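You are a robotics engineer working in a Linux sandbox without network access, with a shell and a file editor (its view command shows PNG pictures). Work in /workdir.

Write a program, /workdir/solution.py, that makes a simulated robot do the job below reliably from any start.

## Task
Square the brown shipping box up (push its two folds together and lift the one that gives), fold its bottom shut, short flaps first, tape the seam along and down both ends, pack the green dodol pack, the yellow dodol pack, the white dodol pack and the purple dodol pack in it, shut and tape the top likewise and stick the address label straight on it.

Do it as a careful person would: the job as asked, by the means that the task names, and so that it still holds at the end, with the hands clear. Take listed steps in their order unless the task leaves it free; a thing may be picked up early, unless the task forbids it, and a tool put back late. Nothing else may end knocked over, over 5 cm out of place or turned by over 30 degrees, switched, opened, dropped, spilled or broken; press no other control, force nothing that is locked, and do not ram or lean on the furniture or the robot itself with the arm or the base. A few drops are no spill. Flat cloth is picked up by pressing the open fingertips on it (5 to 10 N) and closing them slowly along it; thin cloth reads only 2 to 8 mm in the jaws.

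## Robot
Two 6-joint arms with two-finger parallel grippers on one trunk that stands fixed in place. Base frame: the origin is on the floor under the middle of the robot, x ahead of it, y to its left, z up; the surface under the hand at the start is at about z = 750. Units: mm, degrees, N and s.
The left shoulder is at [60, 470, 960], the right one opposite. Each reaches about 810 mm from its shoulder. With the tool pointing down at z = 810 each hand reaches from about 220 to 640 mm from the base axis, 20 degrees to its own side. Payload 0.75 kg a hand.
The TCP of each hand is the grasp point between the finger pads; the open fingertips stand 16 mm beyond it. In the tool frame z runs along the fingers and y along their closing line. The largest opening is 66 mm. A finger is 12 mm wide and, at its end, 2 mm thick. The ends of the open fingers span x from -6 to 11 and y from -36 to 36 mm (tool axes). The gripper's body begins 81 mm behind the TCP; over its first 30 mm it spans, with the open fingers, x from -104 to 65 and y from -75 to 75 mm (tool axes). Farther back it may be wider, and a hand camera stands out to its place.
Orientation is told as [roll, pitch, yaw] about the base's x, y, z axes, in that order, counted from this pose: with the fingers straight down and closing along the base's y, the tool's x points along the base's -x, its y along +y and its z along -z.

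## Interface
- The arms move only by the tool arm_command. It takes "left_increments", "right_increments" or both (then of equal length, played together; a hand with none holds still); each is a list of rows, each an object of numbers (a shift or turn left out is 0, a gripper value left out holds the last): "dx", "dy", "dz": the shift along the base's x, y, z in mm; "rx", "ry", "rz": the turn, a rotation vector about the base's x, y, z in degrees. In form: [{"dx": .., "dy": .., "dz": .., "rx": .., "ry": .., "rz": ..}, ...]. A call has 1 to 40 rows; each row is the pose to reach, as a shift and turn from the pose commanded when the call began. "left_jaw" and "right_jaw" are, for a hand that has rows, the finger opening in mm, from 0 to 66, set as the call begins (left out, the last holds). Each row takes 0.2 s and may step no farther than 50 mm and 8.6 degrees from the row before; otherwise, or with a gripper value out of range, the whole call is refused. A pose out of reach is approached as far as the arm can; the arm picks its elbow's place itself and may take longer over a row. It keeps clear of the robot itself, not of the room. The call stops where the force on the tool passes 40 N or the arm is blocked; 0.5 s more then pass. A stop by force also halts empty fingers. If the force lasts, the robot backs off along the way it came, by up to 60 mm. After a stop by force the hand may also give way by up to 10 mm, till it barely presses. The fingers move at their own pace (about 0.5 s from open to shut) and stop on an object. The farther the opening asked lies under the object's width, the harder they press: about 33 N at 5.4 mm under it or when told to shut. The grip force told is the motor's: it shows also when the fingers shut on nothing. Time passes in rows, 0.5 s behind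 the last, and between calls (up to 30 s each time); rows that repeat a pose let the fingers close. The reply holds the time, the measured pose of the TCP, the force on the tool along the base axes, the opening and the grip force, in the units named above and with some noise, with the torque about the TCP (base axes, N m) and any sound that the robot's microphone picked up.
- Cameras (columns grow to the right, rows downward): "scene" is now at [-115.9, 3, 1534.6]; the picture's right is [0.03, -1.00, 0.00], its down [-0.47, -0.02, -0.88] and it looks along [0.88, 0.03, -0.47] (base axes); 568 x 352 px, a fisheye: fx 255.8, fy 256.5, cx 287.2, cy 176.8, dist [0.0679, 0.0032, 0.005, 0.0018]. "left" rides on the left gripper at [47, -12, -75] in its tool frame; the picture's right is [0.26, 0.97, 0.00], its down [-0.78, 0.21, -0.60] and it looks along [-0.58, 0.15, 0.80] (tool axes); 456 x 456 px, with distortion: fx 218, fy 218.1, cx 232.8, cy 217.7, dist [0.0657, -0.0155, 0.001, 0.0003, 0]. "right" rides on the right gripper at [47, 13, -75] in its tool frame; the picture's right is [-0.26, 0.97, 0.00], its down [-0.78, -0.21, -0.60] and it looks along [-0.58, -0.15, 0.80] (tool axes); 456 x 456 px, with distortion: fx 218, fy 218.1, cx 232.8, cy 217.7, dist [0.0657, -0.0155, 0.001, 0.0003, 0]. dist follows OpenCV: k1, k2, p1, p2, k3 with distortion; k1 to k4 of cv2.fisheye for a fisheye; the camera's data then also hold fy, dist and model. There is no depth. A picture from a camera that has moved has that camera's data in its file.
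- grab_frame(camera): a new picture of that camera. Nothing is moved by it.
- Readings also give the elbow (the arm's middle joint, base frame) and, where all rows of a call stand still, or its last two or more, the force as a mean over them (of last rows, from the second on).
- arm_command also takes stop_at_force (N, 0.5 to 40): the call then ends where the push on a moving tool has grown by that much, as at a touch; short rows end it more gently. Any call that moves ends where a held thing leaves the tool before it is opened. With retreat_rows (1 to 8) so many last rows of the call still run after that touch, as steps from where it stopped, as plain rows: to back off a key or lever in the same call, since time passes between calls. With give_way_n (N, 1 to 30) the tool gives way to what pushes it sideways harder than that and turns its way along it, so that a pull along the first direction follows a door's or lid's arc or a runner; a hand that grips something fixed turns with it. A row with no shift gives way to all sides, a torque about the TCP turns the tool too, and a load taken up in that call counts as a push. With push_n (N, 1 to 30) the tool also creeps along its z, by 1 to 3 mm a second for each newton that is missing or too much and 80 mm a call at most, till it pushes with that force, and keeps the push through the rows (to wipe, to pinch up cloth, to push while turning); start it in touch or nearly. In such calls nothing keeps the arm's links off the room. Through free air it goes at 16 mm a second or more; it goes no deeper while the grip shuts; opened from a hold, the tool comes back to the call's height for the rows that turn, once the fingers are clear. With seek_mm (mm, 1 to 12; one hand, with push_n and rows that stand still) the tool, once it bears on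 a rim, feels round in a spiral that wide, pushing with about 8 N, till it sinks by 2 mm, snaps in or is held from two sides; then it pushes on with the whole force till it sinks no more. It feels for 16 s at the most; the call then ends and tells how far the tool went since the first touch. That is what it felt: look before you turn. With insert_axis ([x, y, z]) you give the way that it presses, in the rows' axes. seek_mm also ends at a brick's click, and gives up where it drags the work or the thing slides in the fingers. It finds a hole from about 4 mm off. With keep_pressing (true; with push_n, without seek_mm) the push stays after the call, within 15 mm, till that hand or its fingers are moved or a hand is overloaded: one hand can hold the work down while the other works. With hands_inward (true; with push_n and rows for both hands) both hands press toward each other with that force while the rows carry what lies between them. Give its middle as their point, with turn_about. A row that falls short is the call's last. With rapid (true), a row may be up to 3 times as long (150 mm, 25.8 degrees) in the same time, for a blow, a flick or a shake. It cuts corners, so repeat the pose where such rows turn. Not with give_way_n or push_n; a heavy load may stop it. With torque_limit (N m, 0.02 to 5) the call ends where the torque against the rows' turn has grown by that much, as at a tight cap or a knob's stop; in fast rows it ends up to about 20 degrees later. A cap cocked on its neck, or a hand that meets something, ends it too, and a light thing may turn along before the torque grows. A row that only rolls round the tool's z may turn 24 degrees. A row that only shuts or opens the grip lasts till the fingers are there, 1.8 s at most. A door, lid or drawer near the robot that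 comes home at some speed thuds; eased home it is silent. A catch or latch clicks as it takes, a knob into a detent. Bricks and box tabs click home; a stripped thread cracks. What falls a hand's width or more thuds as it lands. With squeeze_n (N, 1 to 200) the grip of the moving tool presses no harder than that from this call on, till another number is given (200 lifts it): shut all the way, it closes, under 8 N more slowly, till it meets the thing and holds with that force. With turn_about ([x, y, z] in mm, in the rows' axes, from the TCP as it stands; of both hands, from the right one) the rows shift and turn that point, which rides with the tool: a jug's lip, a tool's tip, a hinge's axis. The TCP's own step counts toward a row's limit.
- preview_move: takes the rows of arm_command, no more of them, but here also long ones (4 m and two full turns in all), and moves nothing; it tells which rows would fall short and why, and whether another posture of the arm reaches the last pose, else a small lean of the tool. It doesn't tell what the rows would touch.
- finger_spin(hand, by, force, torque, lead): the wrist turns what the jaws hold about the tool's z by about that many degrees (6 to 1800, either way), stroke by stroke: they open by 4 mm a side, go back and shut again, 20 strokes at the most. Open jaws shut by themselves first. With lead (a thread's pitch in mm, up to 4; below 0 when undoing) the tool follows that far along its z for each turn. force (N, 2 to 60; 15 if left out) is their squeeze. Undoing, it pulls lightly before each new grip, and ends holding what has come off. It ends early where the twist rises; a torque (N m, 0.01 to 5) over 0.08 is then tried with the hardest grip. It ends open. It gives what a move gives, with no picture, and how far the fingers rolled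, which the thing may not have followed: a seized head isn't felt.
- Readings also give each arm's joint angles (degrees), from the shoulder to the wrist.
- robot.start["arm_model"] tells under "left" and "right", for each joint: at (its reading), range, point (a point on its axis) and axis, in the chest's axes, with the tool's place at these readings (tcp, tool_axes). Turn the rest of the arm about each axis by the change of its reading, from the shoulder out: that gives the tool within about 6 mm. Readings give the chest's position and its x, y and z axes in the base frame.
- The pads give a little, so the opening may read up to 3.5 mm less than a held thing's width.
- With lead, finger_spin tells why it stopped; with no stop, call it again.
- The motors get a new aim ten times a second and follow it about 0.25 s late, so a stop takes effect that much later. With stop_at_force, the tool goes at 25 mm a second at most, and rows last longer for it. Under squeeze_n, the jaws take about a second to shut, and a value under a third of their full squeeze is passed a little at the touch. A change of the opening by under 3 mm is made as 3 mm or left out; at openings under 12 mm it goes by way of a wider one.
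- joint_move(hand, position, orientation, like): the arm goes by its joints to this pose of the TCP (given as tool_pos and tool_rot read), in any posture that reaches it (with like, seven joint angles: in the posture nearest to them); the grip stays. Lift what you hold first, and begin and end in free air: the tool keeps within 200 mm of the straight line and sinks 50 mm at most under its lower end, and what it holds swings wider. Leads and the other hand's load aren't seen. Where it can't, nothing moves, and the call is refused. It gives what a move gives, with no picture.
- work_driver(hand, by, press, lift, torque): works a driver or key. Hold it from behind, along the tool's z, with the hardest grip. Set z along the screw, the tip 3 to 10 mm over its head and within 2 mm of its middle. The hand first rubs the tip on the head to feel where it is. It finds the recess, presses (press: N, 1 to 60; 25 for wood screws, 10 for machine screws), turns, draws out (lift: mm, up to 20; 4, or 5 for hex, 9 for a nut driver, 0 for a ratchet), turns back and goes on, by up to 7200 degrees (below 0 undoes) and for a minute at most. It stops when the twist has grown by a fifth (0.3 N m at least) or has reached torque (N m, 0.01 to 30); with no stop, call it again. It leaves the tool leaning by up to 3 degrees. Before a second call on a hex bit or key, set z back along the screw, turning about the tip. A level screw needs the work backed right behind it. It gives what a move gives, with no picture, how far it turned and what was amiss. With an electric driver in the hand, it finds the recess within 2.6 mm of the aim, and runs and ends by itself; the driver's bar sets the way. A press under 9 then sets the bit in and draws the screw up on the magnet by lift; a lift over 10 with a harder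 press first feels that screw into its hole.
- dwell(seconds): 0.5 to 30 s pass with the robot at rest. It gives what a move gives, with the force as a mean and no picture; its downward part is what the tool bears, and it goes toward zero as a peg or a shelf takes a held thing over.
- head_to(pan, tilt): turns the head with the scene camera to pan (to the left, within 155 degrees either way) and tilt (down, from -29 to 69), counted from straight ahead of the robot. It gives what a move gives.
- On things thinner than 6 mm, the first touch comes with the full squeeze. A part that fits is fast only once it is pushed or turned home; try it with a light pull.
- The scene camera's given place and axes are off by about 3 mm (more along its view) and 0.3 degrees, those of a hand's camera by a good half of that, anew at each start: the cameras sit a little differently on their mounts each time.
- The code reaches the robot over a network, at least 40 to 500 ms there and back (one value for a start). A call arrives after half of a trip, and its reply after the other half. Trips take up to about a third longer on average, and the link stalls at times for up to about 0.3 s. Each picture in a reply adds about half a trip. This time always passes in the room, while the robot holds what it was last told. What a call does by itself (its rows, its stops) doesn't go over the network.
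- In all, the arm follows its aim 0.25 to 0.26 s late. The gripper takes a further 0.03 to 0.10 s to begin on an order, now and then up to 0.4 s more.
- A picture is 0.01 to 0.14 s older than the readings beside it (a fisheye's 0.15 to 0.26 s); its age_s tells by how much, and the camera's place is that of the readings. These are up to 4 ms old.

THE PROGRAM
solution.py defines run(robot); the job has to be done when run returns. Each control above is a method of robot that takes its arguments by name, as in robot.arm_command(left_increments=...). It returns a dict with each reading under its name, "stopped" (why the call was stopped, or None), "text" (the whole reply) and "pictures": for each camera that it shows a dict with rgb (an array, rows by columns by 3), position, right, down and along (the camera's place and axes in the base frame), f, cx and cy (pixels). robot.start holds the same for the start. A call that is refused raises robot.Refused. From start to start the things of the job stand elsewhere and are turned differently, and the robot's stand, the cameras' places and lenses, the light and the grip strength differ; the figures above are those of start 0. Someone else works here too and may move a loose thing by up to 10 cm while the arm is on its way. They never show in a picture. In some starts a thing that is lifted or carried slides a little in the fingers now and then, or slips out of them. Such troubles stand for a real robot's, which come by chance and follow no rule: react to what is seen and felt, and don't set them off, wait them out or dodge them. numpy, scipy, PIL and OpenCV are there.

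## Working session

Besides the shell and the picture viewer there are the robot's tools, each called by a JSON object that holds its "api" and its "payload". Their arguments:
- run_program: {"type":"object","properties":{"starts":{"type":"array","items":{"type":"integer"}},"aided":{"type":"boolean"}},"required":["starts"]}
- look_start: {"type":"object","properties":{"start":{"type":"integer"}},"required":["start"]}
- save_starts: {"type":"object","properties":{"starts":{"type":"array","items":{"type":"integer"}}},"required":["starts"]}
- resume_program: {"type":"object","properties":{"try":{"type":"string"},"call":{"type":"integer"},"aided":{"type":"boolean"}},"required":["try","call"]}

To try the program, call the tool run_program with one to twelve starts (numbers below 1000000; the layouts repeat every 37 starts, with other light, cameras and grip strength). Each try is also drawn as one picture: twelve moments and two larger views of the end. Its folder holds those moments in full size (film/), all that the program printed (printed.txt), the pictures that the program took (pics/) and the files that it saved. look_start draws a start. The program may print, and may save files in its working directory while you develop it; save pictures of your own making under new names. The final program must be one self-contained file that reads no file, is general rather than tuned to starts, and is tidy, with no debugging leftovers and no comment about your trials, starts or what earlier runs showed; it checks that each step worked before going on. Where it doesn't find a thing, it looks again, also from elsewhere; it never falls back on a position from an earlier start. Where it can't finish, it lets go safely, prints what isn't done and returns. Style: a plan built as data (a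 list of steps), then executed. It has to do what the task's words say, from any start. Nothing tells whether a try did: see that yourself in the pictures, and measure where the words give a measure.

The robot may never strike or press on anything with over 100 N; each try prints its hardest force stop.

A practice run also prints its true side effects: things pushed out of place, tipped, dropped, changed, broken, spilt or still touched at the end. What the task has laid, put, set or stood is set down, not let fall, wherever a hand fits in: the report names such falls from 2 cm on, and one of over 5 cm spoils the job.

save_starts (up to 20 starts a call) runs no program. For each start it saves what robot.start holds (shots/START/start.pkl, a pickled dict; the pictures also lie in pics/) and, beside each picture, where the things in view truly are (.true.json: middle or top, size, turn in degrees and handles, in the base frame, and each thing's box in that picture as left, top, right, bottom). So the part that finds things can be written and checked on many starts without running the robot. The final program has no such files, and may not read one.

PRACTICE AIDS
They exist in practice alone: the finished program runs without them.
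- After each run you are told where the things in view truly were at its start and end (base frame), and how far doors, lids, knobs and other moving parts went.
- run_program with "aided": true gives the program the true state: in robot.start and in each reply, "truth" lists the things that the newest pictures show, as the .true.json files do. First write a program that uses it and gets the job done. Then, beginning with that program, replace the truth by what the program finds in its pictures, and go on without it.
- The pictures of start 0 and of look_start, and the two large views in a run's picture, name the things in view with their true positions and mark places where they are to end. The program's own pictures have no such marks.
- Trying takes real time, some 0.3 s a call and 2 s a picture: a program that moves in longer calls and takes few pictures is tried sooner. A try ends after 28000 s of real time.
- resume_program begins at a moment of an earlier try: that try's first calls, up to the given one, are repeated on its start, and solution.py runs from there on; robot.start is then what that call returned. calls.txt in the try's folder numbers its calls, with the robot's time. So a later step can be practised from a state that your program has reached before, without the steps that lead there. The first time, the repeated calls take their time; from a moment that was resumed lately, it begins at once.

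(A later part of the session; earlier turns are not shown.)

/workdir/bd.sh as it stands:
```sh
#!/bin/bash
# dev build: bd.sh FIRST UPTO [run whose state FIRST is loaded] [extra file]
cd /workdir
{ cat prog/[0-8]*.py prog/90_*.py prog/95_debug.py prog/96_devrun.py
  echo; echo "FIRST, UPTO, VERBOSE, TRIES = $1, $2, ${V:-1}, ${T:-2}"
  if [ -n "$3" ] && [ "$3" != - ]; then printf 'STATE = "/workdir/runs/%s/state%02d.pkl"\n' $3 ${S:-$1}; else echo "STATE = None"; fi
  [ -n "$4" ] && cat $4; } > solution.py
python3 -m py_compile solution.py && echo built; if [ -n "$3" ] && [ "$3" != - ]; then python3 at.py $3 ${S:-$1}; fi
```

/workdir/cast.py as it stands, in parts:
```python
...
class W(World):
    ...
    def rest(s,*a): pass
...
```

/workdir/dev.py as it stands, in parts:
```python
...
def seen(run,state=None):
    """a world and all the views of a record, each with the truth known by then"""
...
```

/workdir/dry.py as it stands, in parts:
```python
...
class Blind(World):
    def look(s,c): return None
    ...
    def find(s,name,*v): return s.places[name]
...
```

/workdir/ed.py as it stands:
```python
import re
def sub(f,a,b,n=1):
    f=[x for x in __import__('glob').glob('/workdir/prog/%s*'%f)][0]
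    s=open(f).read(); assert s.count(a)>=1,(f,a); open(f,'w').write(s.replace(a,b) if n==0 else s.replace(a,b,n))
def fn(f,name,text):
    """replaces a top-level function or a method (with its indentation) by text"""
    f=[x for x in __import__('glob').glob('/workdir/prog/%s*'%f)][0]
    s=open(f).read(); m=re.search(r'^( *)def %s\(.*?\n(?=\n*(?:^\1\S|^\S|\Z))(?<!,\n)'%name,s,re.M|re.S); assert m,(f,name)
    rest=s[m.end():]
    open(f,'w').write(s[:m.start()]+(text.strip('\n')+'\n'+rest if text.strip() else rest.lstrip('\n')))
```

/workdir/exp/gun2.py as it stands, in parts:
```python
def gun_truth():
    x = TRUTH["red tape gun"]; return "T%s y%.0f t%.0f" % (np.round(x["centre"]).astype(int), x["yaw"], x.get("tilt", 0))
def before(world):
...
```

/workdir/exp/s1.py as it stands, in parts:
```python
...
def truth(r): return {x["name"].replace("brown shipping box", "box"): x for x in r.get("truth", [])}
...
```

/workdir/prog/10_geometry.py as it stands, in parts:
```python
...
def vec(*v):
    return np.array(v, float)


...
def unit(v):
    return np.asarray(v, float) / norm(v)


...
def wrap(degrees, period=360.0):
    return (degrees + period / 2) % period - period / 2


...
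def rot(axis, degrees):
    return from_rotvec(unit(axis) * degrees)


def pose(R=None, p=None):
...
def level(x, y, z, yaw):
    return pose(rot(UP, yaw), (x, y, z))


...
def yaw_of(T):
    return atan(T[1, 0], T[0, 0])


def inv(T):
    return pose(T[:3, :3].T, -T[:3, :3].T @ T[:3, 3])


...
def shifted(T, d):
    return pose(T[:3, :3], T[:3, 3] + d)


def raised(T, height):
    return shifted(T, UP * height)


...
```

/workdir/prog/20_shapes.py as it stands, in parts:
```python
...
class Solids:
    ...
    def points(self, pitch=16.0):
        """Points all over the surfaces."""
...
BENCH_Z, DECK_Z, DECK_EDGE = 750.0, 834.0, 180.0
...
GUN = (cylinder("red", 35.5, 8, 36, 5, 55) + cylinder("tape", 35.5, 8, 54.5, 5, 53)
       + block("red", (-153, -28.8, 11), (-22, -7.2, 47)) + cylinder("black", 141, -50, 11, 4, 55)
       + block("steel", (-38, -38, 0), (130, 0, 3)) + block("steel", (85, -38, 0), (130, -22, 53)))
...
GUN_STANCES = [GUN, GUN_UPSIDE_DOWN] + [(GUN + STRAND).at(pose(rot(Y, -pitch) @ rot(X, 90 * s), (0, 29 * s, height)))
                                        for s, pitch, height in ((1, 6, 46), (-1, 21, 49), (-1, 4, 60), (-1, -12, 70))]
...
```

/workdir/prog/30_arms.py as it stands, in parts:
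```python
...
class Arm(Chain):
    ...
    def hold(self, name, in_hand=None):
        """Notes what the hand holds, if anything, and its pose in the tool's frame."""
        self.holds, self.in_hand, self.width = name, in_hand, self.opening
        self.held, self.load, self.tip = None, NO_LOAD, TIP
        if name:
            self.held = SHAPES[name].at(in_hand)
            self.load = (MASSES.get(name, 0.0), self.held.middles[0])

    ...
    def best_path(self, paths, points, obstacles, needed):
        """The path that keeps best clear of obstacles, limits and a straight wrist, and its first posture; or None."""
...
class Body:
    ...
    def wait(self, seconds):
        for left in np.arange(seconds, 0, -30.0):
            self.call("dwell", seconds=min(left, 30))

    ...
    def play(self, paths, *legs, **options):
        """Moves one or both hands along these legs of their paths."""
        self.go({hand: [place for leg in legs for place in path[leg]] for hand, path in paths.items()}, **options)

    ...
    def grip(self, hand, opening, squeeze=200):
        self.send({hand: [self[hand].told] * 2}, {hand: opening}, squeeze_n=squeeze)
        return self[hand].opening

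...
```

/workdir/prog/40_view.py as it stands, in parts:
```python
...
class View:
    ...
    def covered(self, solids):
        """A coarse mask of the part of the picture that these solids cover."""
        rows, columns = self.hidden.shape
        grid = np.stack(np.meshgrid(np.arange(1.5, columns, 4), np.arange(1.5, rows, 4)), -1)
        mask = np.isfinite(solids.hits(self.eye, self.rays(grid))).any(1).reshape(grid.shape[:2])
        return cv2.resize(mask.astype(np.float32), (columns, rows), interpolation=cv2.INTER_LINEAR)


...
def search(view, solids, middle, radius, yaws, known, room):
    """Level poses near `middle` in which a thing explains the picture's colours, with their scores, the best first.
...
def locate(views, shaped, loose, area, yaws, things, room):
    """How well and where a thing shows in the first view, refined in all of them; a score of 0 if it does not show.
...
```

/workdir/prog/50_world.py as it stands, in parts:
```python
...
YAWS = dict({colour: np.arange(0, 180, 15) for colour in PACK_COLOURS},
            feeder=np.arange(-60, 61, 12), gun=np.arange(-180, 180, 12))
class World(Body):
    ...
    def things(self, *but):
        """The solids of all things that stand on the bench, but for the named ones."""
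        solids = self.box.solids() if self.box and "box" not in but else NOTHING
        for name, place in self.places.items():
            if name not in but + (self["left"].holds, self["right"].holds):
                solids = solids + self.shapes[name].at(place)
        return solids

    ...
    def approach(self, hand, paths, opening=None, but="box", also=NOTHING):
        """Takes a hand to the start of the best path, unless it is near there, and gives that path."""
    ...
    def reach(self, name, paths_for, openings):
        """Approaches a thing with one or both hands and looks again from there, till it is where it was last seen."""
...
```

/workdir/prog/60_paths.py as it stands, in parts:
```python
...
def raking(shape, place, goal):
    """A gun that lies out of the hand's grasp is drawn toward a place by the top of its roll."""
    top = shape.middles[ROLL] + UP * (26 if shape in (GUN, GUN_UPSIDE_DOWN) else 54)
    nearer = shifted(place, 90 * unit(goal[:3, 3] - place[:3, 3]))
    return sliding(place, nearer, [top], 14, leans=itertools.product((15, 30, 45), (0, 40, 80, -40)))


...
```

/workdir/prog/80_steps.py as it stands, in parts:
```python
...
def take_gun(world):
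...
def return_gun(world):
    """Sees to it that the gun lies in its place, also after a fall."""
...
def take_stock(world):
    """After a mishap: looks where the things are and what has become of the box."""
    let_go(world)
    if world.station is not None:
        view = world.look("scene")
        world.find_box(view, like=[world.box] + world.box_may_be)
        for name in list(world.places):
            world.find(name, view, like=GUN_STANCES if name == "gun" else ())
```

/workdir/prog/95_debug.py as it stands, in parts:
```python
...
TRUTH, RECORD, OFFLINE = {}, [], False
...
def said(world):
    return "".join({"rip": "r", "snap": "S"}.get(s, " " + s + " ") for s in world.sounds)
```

```bash
cd /workdir && cat > e6.py <<'EOF'
from ed import *
sub('80', '''            world.find(name, view, like=GUN_STANCES if name == "gun" else ())''',
 '''            world.find(name, view, like=GUN_STANCES if name == "gun" and world.guns_place is not None else ())''')
EOF
PYTHONPATH=. python3 e6.py; cat > exp/gun3.py <<'EOF'

def gun_truth():
    x = TRUTH["red tape gun"]; return "T%s y%.0f t%.0f" % (np.round(x["centre"]).astype(int), x["yaw"], x.get("tilt", 0))
def rake(world, goal):
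    shape = world.shapes["gun"]; before = world.places["gun"]
    paths = world.reach("gun", lambda _: raking(shape, world.places["gun"], goal), {"right": 15.0})
    world.play(paths, "come", step=15); world.play(paths, "press", "draw", step=6); world.look("scene"); world.play(paths, "leave", step=15)
    world.rest("right"); world.find("gun", like=GUN_STANCES)
    print(" rake s%d>s%d want %s got %s turn %.0f z%s %s" % ([s is shape for s in GUN_STANCES].index(True), [s is world.shapes["gun"] for s in GUN_STANCES].index(True), (90 * unit(goal[:3, 3] - before[:3, 3]))[:2].round(), (world.places["gun"] - before)[:2, 3].round(), wrap(yaw_of(world.places["gun"]) - yaw_of(before)), paths["right"]["press"][0][0][:3, 2].round(1), said(world)))
def after(world):
    world.find("gun"); world.guns_place = home = world.places["gun"]; arm = world["right"]
    try:
        rake(world, shifted(home, (60, 60, 0))); rake(world, shifted(home, (-60, 20, 0))); rake(world, home)
    except Failed as e: print("F", e)
    for kind in KINDS:
        print(kind, end=":")
        try:
            take_stock(world); take_gun(world)
            opts = [dict(come=[raised(T, 60)], put=[T]) for h in range(45, 160, 8) for dy in (0, 20, -20, 40, -40, 70, -70) for T in [level(home[0, 3] + kind[3], home[1, 3] + kind[4], BENCH_Z + h, kind[2] + dy) @ pose(rot(X, kind[1])) @ pose(None, (0, 0, -29)) @ inv(arm.in_hand)]]
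            for o in opts:
                if arm.best_path([o], arm.points(), world.things("gun") + world.room, 1): break
            paths = {"right": world.approach("right", [o], but="gun")}
            world.play(paths, "come", "put", step=8); world.grip("right", 66); world.wait(2); arm.hold(None); world.places["gun"] = home
            take_stock(world); rake(world, shifted(world.places["gun"], (-50, -50, 0)))
        except Failed as e: print("setup", e, end="")
        for world.attempt in (1, 2, 3):
            try: take_stock(world); return_gun(world); world.rest("right"); world.look("scene"); print(" OK", gun_truth(), said(world)); break
            except Failed as e: print(" F@%d" % (len(RECORD) - 1), str(e)[:70], end="")
        else: return
KINDS = [("roll", -85, 20, 0, 60), ("roll", 85, 10, 0, 60)]
EOF
V=0 T=2 ./bd.sh 0 2 - exp/gun3.py
```

```text
built
```

{"api": "run_program", "payload": {"starts": [95,14], "aided": true}}

```text
start 95: the program ran to its end; ended at 630 s after 191 calls; force stops 0; side effects: none; picture: runs/122_start95/film.png
truly, at the start (base frame, mm): brown shipping box middle [436.0, 28.0, 752.0], turned -81.0 degrees; green dodol pack middle [316.0, 300.0, 768.0], turned 13.0 degrees; brown shipping box inside top [394.0, 22.0, 833.0], turned -81.0 degrees; yellow dodol pack middle [302.0, 164.0, 768.0], turned 3.0 degrees; white dodol pack middle [447.0, 279.0, 768.0], turned -177.0 degrees; purple dodol pack middle [429.0, 208.0, 768.0], turned -8.0 degrees; address label middle [587.0, 253.0, 825.0], turned -110.0 degrees; brown shipping box left bottom flap middle [348.0, 45.0, 758.0], turned to 0.0 degrees (shut 90.0, open 0.0); brown shipping box front bottom flap middle [348.0, 15.0, 752.0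], turned to 0.0 degrees (shut 90.0, open 0.0); brown shipping box left wall middle [432.0, 58.0, 758.0], turned to 2.0 degrees (shut 90.0, open 0.0); brown shipping box back bottom flap middle [372.0, -143.0, 761.0], turned to 0.0 degrees (shut 90.0, open 0.0); brown shipping box back wall middle [460.0, -130.0, 761.0], turned to 178.0 degrees (shut 90.0, open 0.0); brown shipping box left top flap middle [516.0, 71.0, 758.0], turned to 0.0 degrees (shut 90.0, open 0.0); brown shipping box front top flap middle [524.0, 41.0, 752.0], turned to 0.0 degrees (shut 90.0, open 0.0); brown shipping box back top flap middle [548.0, -117.0, 761.0], turned to 0.0 degrees (shut 90.0, open 0.0); label feeder middle [623.0, 240.0, 787.0], turned -110.0 degrees
truly, at the end (base frame, mm): green dodol pack middle [316.0, 300.0, 768.0], turned 13.0 degrees; brown shipping box inside top [383.0, 81.0, 834.0], turned -77.0 degrees; yellow dodol pack middle [285.0, 196.0, 768.0], turned 18.0 degrees; white dodol pack middle [447.0, 281.0, 768.0], turned -176.0 degrees; purple dodol pack middle [419.0, 230.0, 768.0], turned 6.0 degrees; address label middle [587.0, 253.0, 825.0], turned -110.0 degrees; dodol bar middle [388.0, -672.0, 769.0], turned -87.0 degrees; dodol bar middle [322.0, -672.0, 769.0], turned -90.0 degrees; red tape gun middle [477.0, -382.0, 779.0], turned 22.0 degrees; small plastic board middle [355.0, -672.0, 754.0], turned -90.0 degrees
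truly, parts that move: brown shipping box left bottom flap turns from 90 (shut) to 0 (open) degrees: 0 at the start, -0.7 to 0 on the way, -0.7 at the end; brown shipping box front bottom flap turns from 90 (shut) to 0 (open) degrees: 0 at the start, 0 to 1 on the way, 1 at the end; brown shipping box left wall turns from 90 (shut) to 0 (open) degrees: 2 at the start, 2 to 2 on the way, 2 at the end; brown shipping box back bottom flap turns from 90 (shut) to 0 (open) degrees: 0 at the start, 0 to 0.8 on the way, 0.7 at the end; brown shipping box back wall turns from 90 (shut) to 0 (open) degrees: 178 at the start, 178 to 178 on the way, 178 at the end; brown shipping box left top flap turns from 90 (shut) to 0 (open) degrees: 0 at the start, 0 to 0.2 on the way, 0.2 at the end; brown shipping box front top flap turns from 90 (shut) to 0 (open) degrees: 0 at the start, 0 to 0.1 on the way, 0.1 at the end; brown shipping box back top flap turns from 90 (shut) to 0 (open) degrees: 0 at the start, 0 to 0.2 on the way, 0.2 at the end
 rake s0>s0 want [64. 64.] got [62. 65.] turn -2 z[ 0.3  0.  -1. ] 
 rake s0>s0 want [-85. -31.] got [-13. -16.] turn 140 z[ 0.3  0.  -1. ] 
 rake s0>s0 want [-64. -63.] got [-43. -74.] turn 4 z[ 0.3  0.  -1. ] 
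('roll', -85, 20, 0, 60): rake s4>s0 want [-64. -64.] got [ 29. -11.] turn -6 z[ 0.2  0.2 -1. ]  thud 
 OK T[ 477 -382  779] y24 t0  thud 
('roll', 85, 10, 0, 60): rake s0>s0 want [-64. -64.] got [-43. -59.] turn 17 z[ 0.3  0.  -1. ]  thud  thud 
 OK T[ 477 -382  779] y22 t0  thud  thud

start 14: the program ran to its end; ended at 621 s after 188 calls; force stops 0; side effects: none; picture: runs/122_start14/film.png
truly, at the start (base frame, mm): green dodol pack middle [397.0, 142.0, 768.0], turned 112.0 degrees; brown shipping box inside top [485.0, -153.0, 833.0], turned -112.0 degrees; yellow dodol pack middle [388.0, 28.0, 768.0], turned 52.0 degrees; white dodol pack middle [498.0, 151.0, 768.0], turned -127.0 degrees; purple dodol pack middle [524.0, 14.0, 768.0], turned 6.0 degrees; address label middle [657.0, 94.0, 825.0], turned -76.0 degrees; brown shipping box back bottom flap middle [382.0, -284.0, 761.0], turned to 0.0 degrees (shut 90.0, open 0.0); brown shipping box front bottom flap middle [442.0, -136.0, 752.0], turned to 0.0 degrees (shut 90.0, open 0.0); brown shipping box left bottom flap middle [457.0, -109.0, 758.0], turned to 0.0 degrees (shut 90.0, open 0.0); brown shipping box back wall middle [465.0, -317.0, 761.0], turned to 178.0 degrees (shut 90.0, open 0.0); brown shipping box left wall middle [536.0, -141.0, 758.0], turned to 2.0 degrees (shut 90.0, open 0.0); brown shipping box back top flap middle [547.0, -350.0, 761.0], turned to 0.0 degrees (shut 90.0, open 0.0); brown shipping box front top flap middle [607.0, -202.0, 752.0], turned to 0.0 degrees (shut 90.0, open 0.0); brown shipping box left top flap middle [615.0, -173.0, 758.0], turned to 0.0 degrees (shut 90.0, open 0.0)
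truly, at the end (base frame, mm): green dodol pack middle [397.0, 142.0, 768.0], turned 112.0 degrees; brown shipping box inside top [466.0, -149.0, 834.0], turned -109.0 degrees; yellow dodol pack middle [388.0, 28.0, 768.0], turned 52.0 degrees; white dodol pack middle [498.0, 151.0, 768.0], turned -127.0 degrees; purple dodol pack middle [524.0, 14.0, 768.0], turned 6.0 degrees; address label middle [657.0, 94.0, 825.0], turned -76.0 degrees; red tape gun middle [556.0, -576.0, 779.0], turned 26.0 degrees
truly, parts that move: brown shipping box back bottom flap turns from 90 (shut) to 0 (open) degrees: 0 at the start, 0 to 0.1 on the way, 0.1 at the end; brown shipping box front bottom flap turns from 90 (shut) to 0 (open) degrees: 0 at the start, 0 to 0 on the way, -0 at the end; brown shipping box left bottom flap turns from 90 (shut) to 0 (open) degrees: 0 at the start, 0 to 0 on the way, -0 at the end; brown shipping box back wall turns from 90 (shut) to 0 (open) degrees: 178 at the start, 178 to 178 on the way, 178 at the end; brown shipping box left wall turns from 90 (shut) to 0 (open) degrees: 2 at the start, 2 to 2 on the way, 2 at the end; brown shipping box back top flap turns from 90 (shut) to 0 (open) degrees: 0 at the start, 0 to 0.3 on the way, 0.3 at the end; brown shipping box front top flap turns from 90 (shut) to 0 (open) degrees: 0 at the start, 0 to 0.1 on the way, 0.1 at the end; brown shipping box left top flap turns from 90 (shut) to 0 (open) degrees: 0 at the start, -0.7 to 0 on the way, -0.7 at the end
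 rake s0>s0 want [64. 64.] got [70. 67.] turn -0 z[ 0.2  0.2 -1. ] 
 rake s0>s0 want [-85. -31.] got [-81. -34.] turn 1 z[ 0.2  0.2 -1. ] 
 rake s0>s0 want [ 29. -85.] got [ 29. -92.] turn 1 z[ 0.3  0.  -1. ] 
('roll', -85, 20, 0, 60): rake s3>s3 want [-64. -64.] got [-60. -65.] turn 1 z[ 0.3  0.  -1. ] 
 OK T[ 552 -579  779] y26 t0 
('roll', 85, 10, 0, 60): rake s0>s0 want [-64. -64.] got [-51. -47.] turn 20 z[ 0.3  0.  -1. ]  thud 
 OK T[ 556 -576  779] y26 t0  thud
```

```bash
cd /workdir && ls runs/122_start95/pics | grep scene.png | tr '\n' ' '; cat mont.py | head -30
```

```text
000_scene.png 009_scene.png 010_scene.png 066_scene.png 067_scene.png 074_scene.png 077_scene.png 084_scene.png 087_scene.png 095_scene.png 098_scene.png 101_scene.png 124_scene.png 130_scene.png 134_scene.png 137_scene.png 140_scene.png 148_scene.png 159_scene.png 173_scene.png 176_scene.png 191_scene.png 192_scene.png 202_scene.png 205_scene.png 208_scene.png 223_scene.png #!/usr/bin/env python3
# usage: mont.py out.png cols scale files...   (wrist pictures named r*/l* or *_left/_right are turned 180 deg if -f)
import sys,cv2,numpy as np,os
a=sys.argv[1:]
flip='-f' in a
if flip: a.remove('-f')
out,cols,scale=a[0],int(a[1]),float(a[2])
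ims=[]
for f in a[3:]:
    crop=None
    if ':' in f: f,c=f.split(':'); crop=list(map(int,c.split(',')))
    im=cv2.imread(f)
    if im is None: print('missing',f); continue
    if flip and im.shape[0]==456: im=im[::-1,::-1]
    if crop: im=im[crop[1]:crop[3],crop[0]:crop[2]]
    im=cv2.resize(np.ascontiguousarray(im),None,fx=scale,fy=scale,interpolation=cv2.INTER_CUBIC if scale>1 else cv2.INTER_AREA)
    cv2.putText(im,os.path.basename(f)[:-4],(4,16),0,0.55,(0,0,255),2)
    ims.append(im)
H=max(i.shape[0] for i in ims);W=max(i.shape[1] for i in ims)
ims=[cv2.copyMakeBorder(i,0,H-i.shape[0],0,W-i.shape[1],0) for i in ims]
while len(ims)%cols: ims.append(np.zeros_like(ims[0]))
cv2.imwrite(out,np.vstack([np.hstack(ims[i:i+cols]) for i in range(0,len(ims),cols)]))
```

```bash
cd /workdir && P=runs/122_start95/pics; python3 mont.py v/m.png 3 2 $(for n in 077 084 087 095 098 134 137 140 148; do echo $P/${n}_scene.png:200,60,460,240; done)
```

```text
(no output)
```

View /workdir/v/m.png

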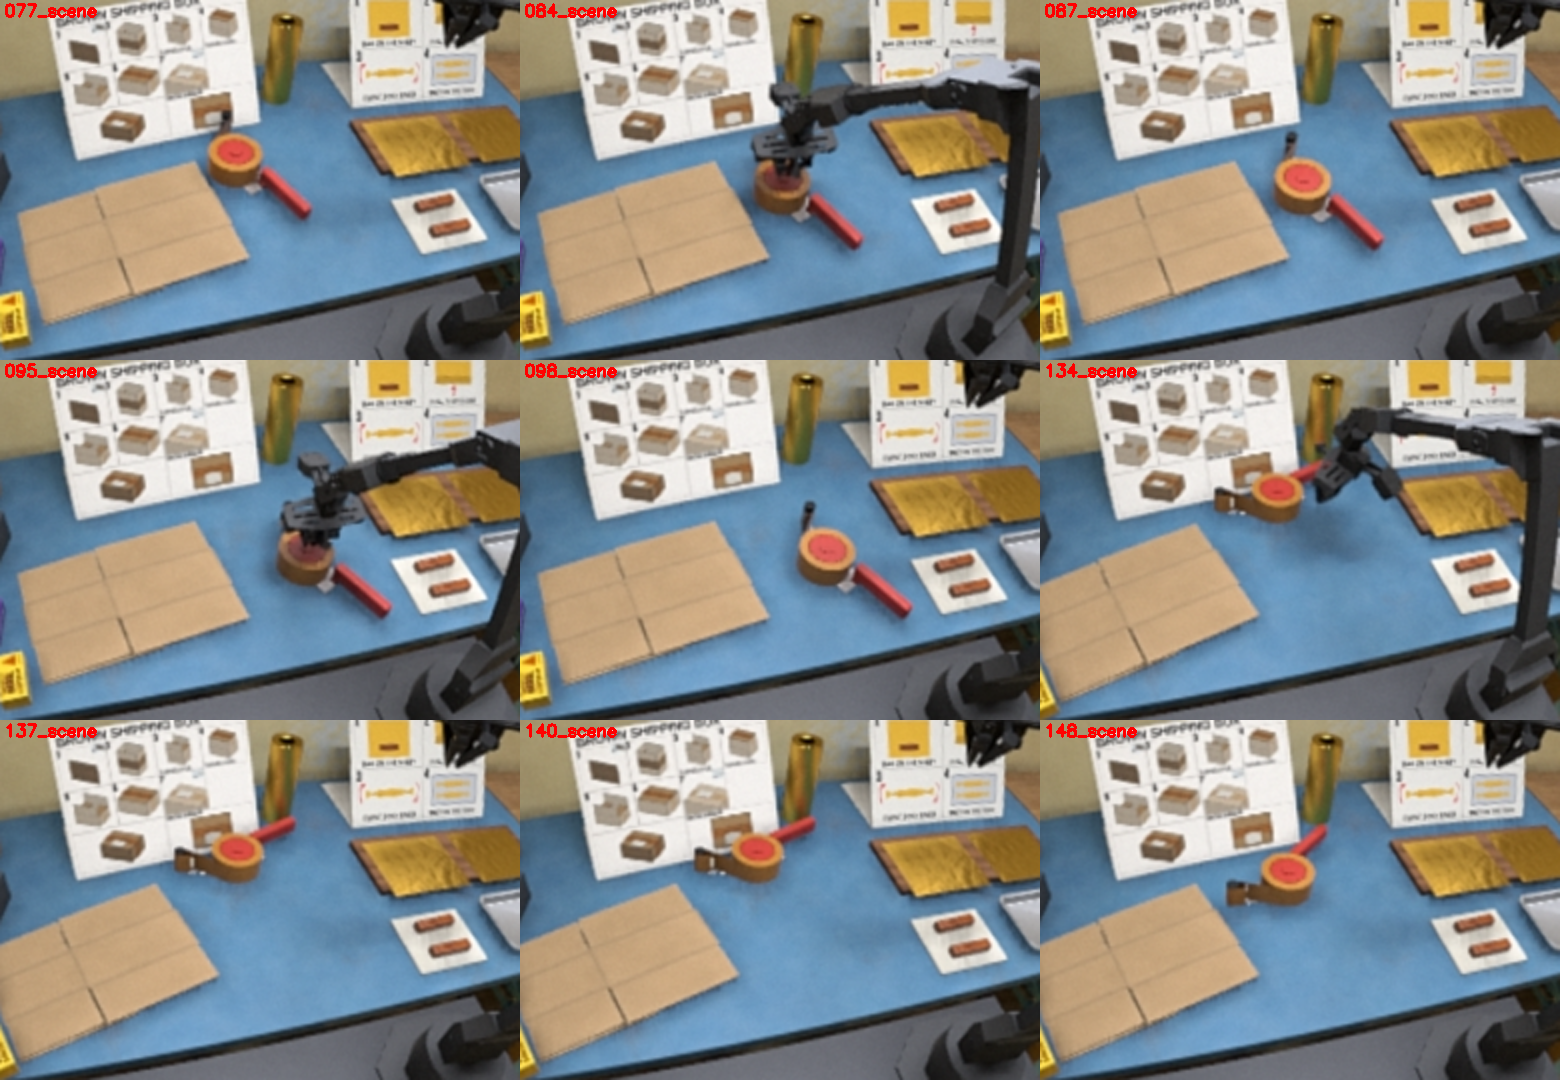

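```bash
cd /workdir && cat prog/40_view.py; cat dev.py | head -80
```

```text
# ---------------------------------------------------------------- pictures

BENCH_RGB = vec(95, 135, 168)
# Hue, its tolerance, and the ranges of saturation and brightness, once the bench's blue is made BENCH_RGB.
COLOURS = {"bench": (-127, 35, (0.2, 9), (25, 999)), "card": (60, 28, (0.1, 0.85), (35, 999)),
           "tape": (58, 18, (0.3, 9), (20, 999)), "red": (26, 18, (0.35, 9), (25, 999)),
           "green": (148, 40, (0.25, 9), (25, 999)), "yellow": (86, 17, (0.26, 9), (45, 999)),
           "purple": (-56, 35, (0.25, 9), (25, 999)), "white": (0, 999, (-9, 0.26), (135, 999)),
           "slate": (0, 999, (-9, 0.27), (-99, 128)), "black": (0, 999, (-9, 0.3), (-99, 85)),
           "deck": (0, 999, (-9, 0.27), (-99, 165))}


def between(values, low, high, soft):
    return np.clip(np.minimum(values - low, high - values) / soft + 0.5, 0, 1)


def sample(image, pixels):
    """The image's values between its pixels."""
    flat = np.clip(pixels, -9, 9999).reshape(-1, 2).astype(np.float32)
    grid = np.resize(flat, (len(flat) // 1000 + 1, 1000, 2))
    values = cv2.remap(image, grid[..., 0], grid[..., 1], cv2.INTER_LINEAR, borderMode=cv2.BORDER_REPLICATE)
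    return values.reshape((-1,) + image.shape[2:])[:len(flat)].reshape(pixels.shape[:-1] + image.shape[2:])


def colour_balance(rgb):
    """The gains that undo a camera's colour cast, from a picture in which the bench is the bluest large thing."""
    lit = rgb[rgb[..., 2] > 45]
    blueness = lit[:, 2] / (lit[:, 0] + 1)
    return BENCH_RGB / np.median(lit[blueness > 0.78 * np.sort(blueness)[-4000:].min()], 0)


class View:
    """A picture with the lens and the pose (camera to base) it was taken with; `last` is that camera's one before."""

    def __init__(self, picture, last=None):
        axes = np.column_stack([picture["right"], picture["down"], picture["along"]])
        self.T = pose(Rotation.from_matrix(axes).as_matrix(), picture["position"])
        self.f, self.c = vec(picture["f"], picture["fy"]), vec(picture["cx"], picture["cy"])
        self.dist, self.fisheye = np.asarray(picture["dist"], float), picture["model"] == "fisheye"
        rgb = cv2.GaussianBlur(np.asarray(picture["rgb"], np.float32), (0, 0), 0.6)
        self.balance, self.gains = (last.balance, last.gains) if last else [colour_balance(rgb)] * 2
        r, g, b = np.moveaxis(rgb * self.balance, -1, 0)
        blue = rgb[(b > 1.35 * r) & (g > 1.15 * r) & (rgb[..., 2] > 60)]
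        if len(blue) > 6000:
            self.gains = BENCH_RGB / np.median(blue, 0)
        self.rgb = rgb * self.gains.astype(np.float32)
        # What is overexposed has no colour of its own.
        burnt = np.clip((rgb.min(-1, keepdims=True) - 215) / 30, 0, 1)
        r, g, b = np.moveaxis(self.rgb * (1 - burnt) + 255 * burnt, -1, 0)
        self.brightness = (r + g + b) / 3
        self.hue = np.degrees(np.arctan2((r + g) / 2 - b, r - g))
        self.saturation = np.hypot((r + g) / 2 - b, r - g) / (self.brightness + 15)
        self.hidden = np.zeros(r.shape, np.float32)
        self.maps = {}

    @property
    def eye(self):
        return self.T[:3, 3]

    def likeness(self, colour):
        """For each pixel, from 0 to 1: does it have this colour?"""
        if colour not in self.maps:
            hue, tolerance, saturation, brightness = COLOURS[colour]
            self.maps[colour] = (between(wrap(self.hue - hue), -tolerance, tolerance, 12)
                                 * between(self.saturation, *saturation, 0.12)
                                 * between(self.brightness, *brightness, 30))
        return self.maps[colour]

    def project(self, points):
        """Where points show; far outside the picture if they are behind the camera."""
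        x, y, z = np.moveaxis(apply(inv(self.T), points), -1, 0)
        k = self.dist
        if self.fisheye:
            r = np.hypot(x, y) + 1e-9
            t = np.arctan2(r, z)
            s = t * (1 + k[0] * t ** 2 + k[1] * t ** 4 + k[2] * t ** 6 + k[3] * t ** 8) / r
            u, v = x * s, y * s
        else:
            x, y = x / np.maximum(z, 1e-3), y / np.maximum(z, 1e-3)
            r2 = np.minimum(x * x + y * y, 3.0)
            s = 1 + k[0] * r2 + k[1] * r2 ** 2 + k[4] * r2 ** 3
            u = x * s + 2 * k[2] * x * y + k[3] * (r2 + 2 * x * x)
            v = y * s + k[2] * (r2 + 2 * y * y) + 2 * k[3] * x * y
        return np.stack([u, v], -1) * self.f + self.c

    def rays(self, pixels):
        """Unit directions, in the base frame, that these pixels look along."""
        K = np.array([[self.f[0], 0, self.c[0]], [0, self.f[1], self.c[1]], [0, 0, 1]])
        undistort = cv2.fisheye.undistortPoints if self.fisheye else cv2.undistortPoints
        xy = undistort(np.reshape(pixels, (-1, 1, 2)).astype(float), K, self.dist).reshape(-1, 2)
        d = np.c_[xy, np.ones(len(xy))] @ self.T[:3, :3].T
        return d / np.linalg.norm(d, axis=1, keepdims=True)

    def shows(self, pixels, border=3):
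        """Whether these pixels are in the picture and free of the robot."""
        size = np.array(self.hidden.shape[::-1])
        return ((pixels >= border) & (pixels < size - 1 - border)).all(-1) & (sample(self.hidden, pixels) < 0.5)

    def covered(self, solids):
        """A coarse mask of the part of the picture that these solids cover."""
        rows, columns = self.hidden.shape
        grid = np.stack(np.meshgrid(np.arange(1.5, columns, 4), np.arange(1.5, rows, 4)), -1)
        mask = np.isfinite(solids.hits(self.eye, self.rays(grid))).any(1).reshape(grid.shape[:2])
        return cv2.resize(mask.astype(np.float32), (columns, rows), interpolation=cv2.INTER_LINEAR)


def tape_shows(view, lid, points):
    """Whether, at all these points in the lid's frame, a strip stands out from the card on both sides of it."""
    across = np.add.outer((0, -40, 40), range(-6, 7, 2))[..., None] * Y
    pixels = view.project(apply(lid, points[:, None, None] + across))
    colours = np.ma.array(np.log(sample(view.rgb, pixels) + 5), mask=np.repeat(~view.shows(pixels)[..., None], 3, -1))
    strip, *flanks = np.moveaxis(np.ma.median(colours, axis=2), 1, 0)
    change = np.ma.array([strip - flank for flank in flanks])
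    contrast = ((change - 0.6 * change.mean(-1, keepdims=True)) ** 2).sum(-1).min(0) ** 0.5
    return bool((contrast.filled(0) > 0.065).all())


def share_of(view, colour, points):
    """What part of these points, as far as they show, has this colour."""
    pixels = view.project(points)
    shown = view.shows(pixels)
    return sample(view.likeness(colour), pixels)[shown].sum() / max(shown.sum(), len(points) / 4)


def camera_pose(arm, eye, target, roll):
    """The tool pose whose camera stands at `eye` and has `target` in the part of its picture free of the fingers."""
    z = unit(target - eye)
    y = unit(cross(z, cross(unit(target - arm.shoulder + 150 * UP), z) + 0.3 * cross(UP, z)))
    R = np.column_stack([cross(y, z), y, z]) @ rot(UP, roll) @ rot(X, -20)
    return pose(R, eye) @ inv(CAMERA_IN_TOOL[arm.hand])


# ---------------------------------------------------------------- finding known shapes in pictures

def search(view, solids, middle, radius, yaws, known, room):
    """Level poses near `middle` in which a thing explains the picture's colours, with their scores, the best first.

    `known` masks what other things cover.
    """
    points = solids.points(40)
    height, size = points[:, 2].mean(), np.linalg.norm(points - UP * points[:, 2].mean(), axis=1).max()
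    pitch, ground = max(2.5, size / 32, radius / 140), "deck" if middle[2] > DECK_Z - 1 else "bench"

    def grid(half):
        steps = np.arange(-math.ceil(half / pitch), math.ceil(half / pitch) + 1) * pitch
        return middle + np.stack(np.meshgrid(steps, steps, height, indexing="ij"), -1)[:, :, 0]

    plane, patch = grid(radius + 1.5 * size), grid(1.5 * size)
    pixels = view.project(plane)
    free = view.shows(pixels) * (1 - sample(known, pixels))
    colours = [colour for colour in dict.fromkeys(solids.colours) if colour in COLOURS]
    maps = {c: ((sample(view.likeness(c), pixels) - 0.35) * free).astype(np.float32) for c in colours + [ground]}
    scores = []
    for yaw in yaws:
        depth = solids.at(level(*middle, yaw)).hits(view.eye, (patch - view.eye).reshape(-1, 3))
        seen = np.where(np.isfinite(depth.min(1)), np.array(solids.colours)[depth.argmin(1)], "")
        seen = seen.reshape(patch.shape[:2])
        inside = (seen != "").astype(np.float32)
        ring = cv2.dilate(inside, np.ones((7, 7))) - inside
        inside, ring = inside / inside.sum(), ring / ring.sum()
        scores.append(cv2.filter2D(maps[ground], -1, 0.4 * ring - inside) + sum(
            cv2.filter2D(maps[c], -1, inside * (seen == c) - 0.6 * ring / len(colours)) for c in colours))
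    score, turn = np.max(scores, 0), np.argmax(scores, 0)
    allowed = np.linalg.norm(plane[..., :2] - middle[:2], axis=-1) <= radius
    allowed[allowed] = np.abs(room.distance(plane[allowed] - height * UP)) < 12
    found = []
    while allowed.any() and len(found) < 5:
        best = np.unravel_index(np.argmax(np.where(allowed, score, -9)), score.shape)
        found.append((score[best], level(*plane[best][:2], middle[2], yaws[turn[best]])))
        allowed &= np.linalg.norm(plane - plane[best], axis=-1) > size
    return found


def edge_samples(solids, view):
    """Places along all edges, a few pixels apart: which solid, where on it, and the way the edge runs."""
    index, local, run = [], [], []
    for i, size in enumerate(solids.sizes):
        pitch = max(2.0, norm(solids.middles[i] - view.eye) / view.f[0] * (2.0 if view.fisheye else 6.0))
        lines = [(axis, np.insert(signs, axis, 0.0)) for axis in range(3)
                 for signs in itertools.product((-1.0, 1.0), repeat=2)]
        if solids.rounds[i]:
            eye = (view.eye - solids.middles[i]) @ solids.axes[i]
            grazing = [atan(eye[1], eye[0]) + s * acos(size[0] / math.hypot(eye[0], eye[1])) for s in (-1, 1)]
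            lines = [(2, vec(cos(a), sin(a), 0)) for a in grazing]
            a = np.linspace(0, 2 * math.pi, math.ceil(2 * math.pi * size[0] / pitch), endpoint=False)
            for end in (-1, 1):
                local.append(np.c_[np.cos(a), np.sin(a), np.full(len(a), end)])
                run.append(np.c_[-np.sin(a), np.cos(a), 0 * a])
        for axis, centre in lines:
            count = int(2 * size[axis] / pitch)
            local.append(centre + np.outer((np.arange(count) + 0.5) / max(count, 1) * 2 - 1, np.eye(3)[axis]))
            run.append(np.tile(np.eye(3)[axis], (count, 1)))
        index += [i] * (sum(map(len, local)) - len(index))
    return np.array(index), np.concatenate(local), np.einsum("nij,nj->ni", solids.axes[index], np.concatenate(run))


def outline(view, solids, others):
    """The edge samples at which the picture should change colour, their outward normals and both colours."""
    index, local, run = edge_samples(solids, view)
    points = solids.place(index, local)
    pixels = view.project(points)
    normals = (view.project(points + run) - pixels) @ ((0, -1), (1, 0))
    normals /= np.linalg.norm(normals, axis=1, keepdims=True) + 1e-9
    keep = view.shows(pixels + 3 * normals) & view.shows(pixels - 3 * normals)
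    index, local, points, pixels, normals = (a[keep] for a in (index, local, points, pixels, normals))
    if not len(index):
        return index, local, pixels, normals, index, index
    scene = solids + others
    names = np.array(scene.colours + ["other"])
    depth = scene.hits(view.eye, view.rays(pixels + normals * vec(-2.5, -0.2, 0, 0.2, 2.5)[:, None, None]))
    depth = np.c_[depth, np.full(len(depth), 1e6)].reshape(5, len(index), -1)
    first = names[depth.argmin(-1)]
    own = np.array(solids.colours)[index]
    keep = ((first[0] == first[1]) & (first[3] == first[4]) & ((first[1] == own) != (first[3] == own))
            & (depth[2].min(-1) > np.linalg.norm(points - view.eye, axis=1) - 3))
    flipped = first[3] == own
    normals[flipped] *= -1
    return tuple(a[keep] for a in (index, local, pixels, normals, own, np.where(flipped, first[1], first[3])))


def match_edges(view, pixels, normals, inner, outer, reach):
    """How far along each normal the expected change of colour lies, and how clear it is (0 where there is none)."""
    steps = np.arange(-reach - 3, reach + 3.1, 0.5)
    lines = pixels[:, None] + normals[:, None] * steps[:, None]
    rgb = sample(view.rgb, lines)
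    slope = np.linalg.norm(rgb[:, 2:] - rgb[:, :-2], axis=-1)[:, 4:-4]
    inside, outside = np.zeros(lines.shape[:2]), np.zeros(lines.shape[:2])
    for own, beyond in set(zip(inner, outer)):
        if own in COLOURS and beyond != "robot":
            rows = (inner == own) & (outer == beyond)
            inside[rows] = sample(view.likeness(own), lines[rows])
            outside[rows] = sample(view.likeness(beyond), lines[rows]) if beyond in COLOURS else 0.5 - inside[rows] / 2
            if beyond in ("bench", "deck"):
                inside[rows] = np.maximum(inside[rows], 0.4 - outside[rows])
    fit = (inside[:, :-12] + inside[:, 2:-10]) * (outside[:, 10:-2] + outside[:, 12:]) / 4 * view.shows(lines[:, 6:-6])
    before, at, after = slope[:, :-2], slope[:, 1:-1], slope[:, 2:]
    clarity = fit * (at >= before) * (at > after) * at / (at + 12) * (at > 5)
    rows, best = np.arange(len(pixels)), (clarity * (1 - 0.4 * np.abs(steps[6:-6]) / reach)).argmax(1)
    peak = (before - after)[rows, best] / np.minimum((before - 2 * at + after)[rows, best], -1e-6) / 4
    return steps[6:-6][best] + np.clip(peak, -0.25, 0.25), clarity[rows, best]


def fit_edges(views, model, guess, spread, others, reaches=(6, 3, 1.5), cameras=None, first=None):
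    """Fits the numbers of `model` to the pictures; `cameras` may set the views' poses from them too.

    Gives the numbers and, for each view, how many edge samples it should show and how many of them fit.
    """
    numbers, spread = np.array(guess if first is None else first, float), np.array(spread, float)

    def build(numbers):
        if cameras:
            cameras(numbers)
        return model(numbers)

    for reach in reaches:
        solids, matches = build(numbers), []
        for view in views:
            index, local, pixels, normals, inner, outer = outline(view, solids, others)
            shift, clarity = match_edges(view, pixels, normals, inner, outer, reach)
            telling = np.isin(inner, list(COLOURS)) & np.isin(outer, list(COLOURS))
            matches.append((view, index, local, pixels + normals * shift[:, None], normals, clarity, telling))

        def misses(numbers):
            solids = build(numbers)
            return [((view.project(solids.place(index, local)) - target) * normals).sum(1)
                    for view, index, local, target, normals, _, _ in matches]

        clarity = np.concatenate([match[5] for match in matches])
        miss = np.concatenate(misses(numbers))
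        slopes = np.array([np.concatenate(misses(numbers + 0.05 * e)) - miss for e in np.eye(len(numbers))]).T / 0.05
        change = np.zeros(len(numbers))
        for scale in np.geomspace(reach, max(0.4, reach / 4), 6):
            weights = 4 * clarity * (clarity > 0.08) / (1 + ((miss + slopes @ change) / scale) ** 2) ** 1.5
            change = -np.linalg.solve(slopes.T * weights @ slopes + np.diag(spread ** -2.0),
                                      slopes.T @ (weights * miss) + (numbers - guess) / spread ** 2)
        numbers = numbers + change
    return numbers, np.array([(match[6].sum(), ((np.abs(miss) < 1) & (match[5] > 0.08) & match[6]).sum())
                              for match, miss in zip(matches, misses(numbers))])


def colour_match(view, solids, others):
    """What part of a thing, as far as it shows, has the colours that it should have."""
    inside = np.array(list(itertools.product((-0.7, -0.25, 0.25, 0.7), repeat=3)))
    points = solids.place(np.arange(len(solids.sizes)).repeat(len(inside)), np.tile(inside, (len(solids.sizes), 1)))
    pixels, first = view.project(points), (solids + others).hits(view.eye, points - view.eye).argmin(1)
    seen = np.array(solids.colours + [""] * len(others.colours))[first]
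    shown = view.shows(pixels) & np.isin(seen, list(COLOURS))
    matching = sum(sample(view.likeness(c), pixels)[shown & (seen == c)].sum() for c in set(seen[shown]))
    return matching / max(shown.sum(), 8)


def surroundings_match(view, solids, others):
    """Along what part of a thing's outline the picture shows, just outside it, what is known to be there."""
    _, _, pixels, normals, _, beyond = outline(view, solids, others)
    return sum(sample(view.likeness(c), pixels + 3 * normals)[beyond == c].sum()
               for c in set(beyond) & set(COLOURS)) / max(len(beyond), 8)


def locate(views, shaped, loose, area, yaws, things, room):
    """How well and where a thing shows in the first view, refined in all of them; a score of 0 if it does not show.

    `shaped` gives its solids from the changes of its creases, which are as uncertain as `loose` says.
    """
    view, solids, found = views[0], shaped(0 * loose), [(0.0, None, None)]
    known, rough = view.covered(things), []
    for score, T in search(view, solids, *area, yaws, known, room):
        if score > 0.2:
            # Far from the middle of the area, the thing is seen from another side than was assumed.
            if norm(T[:3, 3] - area[0]) > 130:
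                T = search(view, solids, T[:3, 3], 25, yaws, known, room)[0][1]
            rough += search(view, solids, T[:3, 3], 25, yaw_of(T) + np.arange(-12, 13, 3), known, room)[:1]
    for score, T in rough:
        stayed = norm(T[:3, 3] - area[0]) < 20
        if score > (0.65 if len(loose) and not stayed else 0.33):
            spread = np.r_[10, 10, 10, loose]
            reaches = (6, 6, 4, 2, 1.5) if len(loose) else (4, 2, 1.5) if view.fisheye else (9, 4, 2)
            numbers, counts = fit_edges(views, lambda p: shaped(p[3:]).at(slid(T, p)), 0 * spread, spread,
                                        things + room, reaches)
            expected, fitting = counts.sum(0)
            T, change = slid(T, numbers), numbers[3:]
            needed = 0.4 if not len(loose) else 0.5 if stayed else 0.62
            placed = shaped(change).at(T)
            if fitting >= max(12, needed * expected) and (stayed or colour_match(view, placed, things) > 0.45):
                apart = 0.0 if len(loose) else surroundings_match(view, placed, things + room)
                found.append((score + fitting / expected + apart, T, change))
    return max(found, key=lambda option: option[0])

import pickle, json, os, sys, glob, time
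for _f in sorted(glob.glob('/workdir/prog/[0-8]*.py')): exec(compile(open(_f).read(), _f, 'exec'))
np.set_printoptions(precision=1, suppress=True, linewidth=200)
def things(s):
    d={}
    for f in glob.glob(f'/workdir/shots/{s%37}/pics/*.true.json'):
        for x in json.load(open(f))['things']: d[x['name'].replace("brown shipping box","box")]=x
    return d
def load_png(f):
    j=json.load(open(f[:-4]+'.json')); j['rgb']=cv2.imread(f)[:,:,::-1].copy(); return View(j)
FLAT=np.column_stack([X,UP,-Y])
def flat_from_truth(t):
    """level pose of the middle of the flat box; x points from fold A to fold C"""
    yaw=t['box inside']['yaw']; R=rot(UP,yaw); P=[]
    S=box_solids(2,OPEN,OPEN)
    for w,n in enumerate(('front','right','back','left')):
        for i,k in ((w,'box %s wall'%n if w else 'box'),(4+w,'box %s bottom flap'%n),(8+w,'box %s top flap'%n)):
            if k in t: m=S.middles[i]; P.append(np.array(t[k]['centre'])-R@vec(-m[0],m[2],0))
    return level(*np.mean(P,0)[:2],750,yaw)
GUNS={0:(547,-539,17),2:(459,-599,10),6:(530,-559,-2),9:(546,-585,18),19:(512,-501,-8),28:(488,-488,12),32:(459,-448,10),36:(519,-615,11),26:(459,-498,10)}
def layout(s):
    t=things(s); out={'flat':flat_from_truth(t)}
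    for c in PACK_COLOURS:
        x=t.get(c+' dodol pack')
        if x: out[c]=level(*x['centre'][:2],750,x['yaw'])
    x=t.get('address label')
    if x: out['feeder']=level(*x['centre'][:2],825,x['yaw']+90)@inv(LABEL_ON_FEEDER)
    if s%37 in GUNS: g=GUNS[s%37]; out['gun']=level(g[0],g[1],750,g[2])
    return out
def rest_view(s): return load_png(sorted(glob.glob(f'/workdir/runs/058_start{s}/pics/*scene.png'))[-1])
RESTS=(0,2,6,9,14,16,19,20,23,28,32,36)
def ids(v,S):
    h,w=v.rgb.shape[:2]; px=np.stack(np.meshgrid(np.arange(w),np.arange(h)),-1).reshape(-1,2)
    c=v.project(S.points(60)); keep=((px>c.min(0)-3)&(px<c.max(0)+3)).all(1)
    out=np.full(len(px),-1)
    if keep.any():
        d=S.hits(v.T[:3,3],v.rays(px[keep])); out[keep]=np.where(np.isfinite(d.min(1)),d.argmin(1),-1)
    return out.reshape(h,w)
def draw(v,S,others=NOTHING,s=3,im=None,col=(0,255,0)):
    if im is None: im=cv2.resize(np.clip(v.rgb/v.gains,0,255).astype(np.uint8)[:,:,::-1],None,fx=s,fy=s,interpolation=cv2.INTER_CUBIC)
    for p in outline(v,S,others)[2]: cv2.circle(im,tuple(np.round((p+0.5)*s-0.5).astype(int).tolist()),1 if s>2 else 0,col,-1)
    return im
FLATBOX=box_solids(2,OPEN,OPEN).at(pose(np.column_stack([-X,UP,Y]),(0,0,0)))
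FLATBOX=FLATBOX.at(pose(None,(0,0,6.3)))
def tile(ims,cols,f='/workdir/v/a.png'):
    H=max(i.shape[0] for i in ims);W=max(i.shape[1] for i in ims)
    ims=[cv2.copyMakeBorder(i,0,H-i.shape[0],0,W-i.shape[1],0) for i in ims]
    while len(ims)%cols: ims.append(np.zeros_like(ims[0]))
    cv2.imwrite(f,np.vstack([np.hstack(ims[i:i+cols]) for i in range(0,len(ims),cols)]))
def pack_solids(c): return SHAPES.get(c,SHAPES['white'])
exec(compile(open('/workdir/prog/95_debug.py').read(),'95_debug.py','exec'))
def records(run):
    out=[]
    with open(f'/workdir/runs/{run}/record.pkl','rb') as f:
        while True:
            try: out.append(pickle.load(f))
            except EOFError: break
    return out
def decoded(r): return dict(r,pictures={c:dict(p,rgb=cv2.imdecode(p['rgb'],1)) for c,p in r.get('pictures',{}).items()})
class Replay:
    class Refused(Exception): pass
    def __init__(s,run,at=0): s.log=records(run); s.i=at+1; s.start=decoded(s.log[at][2])
    def __getattr__(s,name):
        def call(**a):
            n,_,r=s.log[s.i]; s.i+=1
            assert n==name,(s.i,n,name)
            if 'refused' in r: raise s.Refused(r['refused'])
            return decoded(r)
        return call
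OFFLINE=True
def seen(run,state=None):
    """a world and all the views of a record, each with the truth known by then"""
    log=records(run); R=Replay(run); TRUTH.clear(); w=World(Recorder(R)); views=[]
    if state is not None: load_state(w,f'/workdir/runs/{run}/state%02d.pkl'%state)
    for i,(n,a,r) in enumerate(log[1:],1):
        R.i=i
        if 'refused' in r: continue
        if n=='grab_frame': v=w.look(a['camera']); v.call=i; v.truth=dict(TRUTH); v.opening={h:w[h].opening for h in SIDE}; v.tools={h:w[h].T for h in SIDE}; views.append(v)
        else: w.call(n)
    return w,views
```

```bash
cd /workdir && cat > t15.py <<'EOF'
from dev import *
w,views=seen('122_start95',2)
vs=[v for v in views if v.call>66]
print([(v.call,v.camera) for v in vs][:20])
for v in vs:
    if v.camera!='scene' or not 70<v.call<105: continue
    g=v.truth.get('red tape gun'); 
    if not g: continue
    c=np.array(g['centre']); out=[]
    for k,shape in enumerate(GUN_STANCES):
        s,T,_=locate([v],lambda _:shape,np.zeros(0),(vec(c[0]+85,c[1]+31,750),130.),YAWS['gun'],w.things('gun'),w.room)
        out.append('%d:%.2f %s'%(k,s,'' if T is None else '%.0f,%.0f,%.0f'%(*T[:2,3],yaw_of(T))))
    print(v.call,c.round(),round(g['yaw']),out)
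    print('   ',[(round(s,2),T[:2,3].round().tolist(),round(yaw_of(T))) for s,T in search(v,GUN,vec(c[0]+85,c[1]+31,750),130.,YAWS['gun'],v.covered(w.things('gun')),w.room)])
EOF
python3 t15.py
```

```text
[(68, 'right'), (69, 'right'), (70, 'right'), (73, 'scene'), (76, 'scene'), (79, 'scene'), (82, 'right'), (99, 'scene'), (102, 'right'), (104, 'scene'), (108, 'scene'), (111, 'scene'), (114, 'scene'), (116, 'right'), (121, 'scene'), (124, 'right'), (131, 'scene'), (133, 'right'), (142, 'right'), (144, 'scene')]
73 [ 421. -422.  779.] 25 ['0:2.36 423,-417,24', '1:1.79 487,-401,-175', '2:2.04 559,-419,152', '3:0.00 ', '4:0.00 ', '5:0.00 ']
    [(np.float32(0.73), [425.0, -416.0], 24), (np.float32(0.14), [587.0, -447.0], 156), (np.float32(-0.16), [486.0, -264.0], 72)]
76 [ 421. -423.  779.] 25 ['0:2.65 423,-417,24', '1:1.85 421,-418,54', '2:0.00 ', '3:0.00 ', '4:0.00 ', '5:0.00 ']
    [(np.float32(1.05), [420.0, -417.0], 24), (np.float32(-0.14), [481.0, -265.0], 84), (np.float32(-0.17), [582.0, -448.0], 156)]
79 [ 421. -423.  779.] 25 ['0:2.65 423,-418,24', '1:0.00 ', '2:0.00 ', '3:0.00 ', '4:0.00 ', '5:0.00 ']
    [(np.float32(1.05), [420.0, -417.0], 24), (np.float32(-0.14), [481.0, -265.0], 84), (np.float32(-0.17), [582.0, -448.0], 156)]
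99 [ 551. -293.  954.] 94 ['0:2.56 663,-342,112', '1:0.00 ', '2:0.00 ', '3:0.00 ', '4:1.49 634,-331,117', '5:0.00 ']
    [(np.float32(0.89), [666.0, -343.0], 108), (np.float32(0.22), [702.0, -181.0], -120), (np.float32(0.01), [540.0, -176.0], 156)]
104 [ 661. -347.  779.] 111 ['0:2.56 663,-342,111', '1:0.00 ', '2:0.00 ', '3:0.00 ', '4:1.44 636,-331,116', '5:0.00 ']
    [(np.float32(0.86), [665.0, -341.0], 108)]
```

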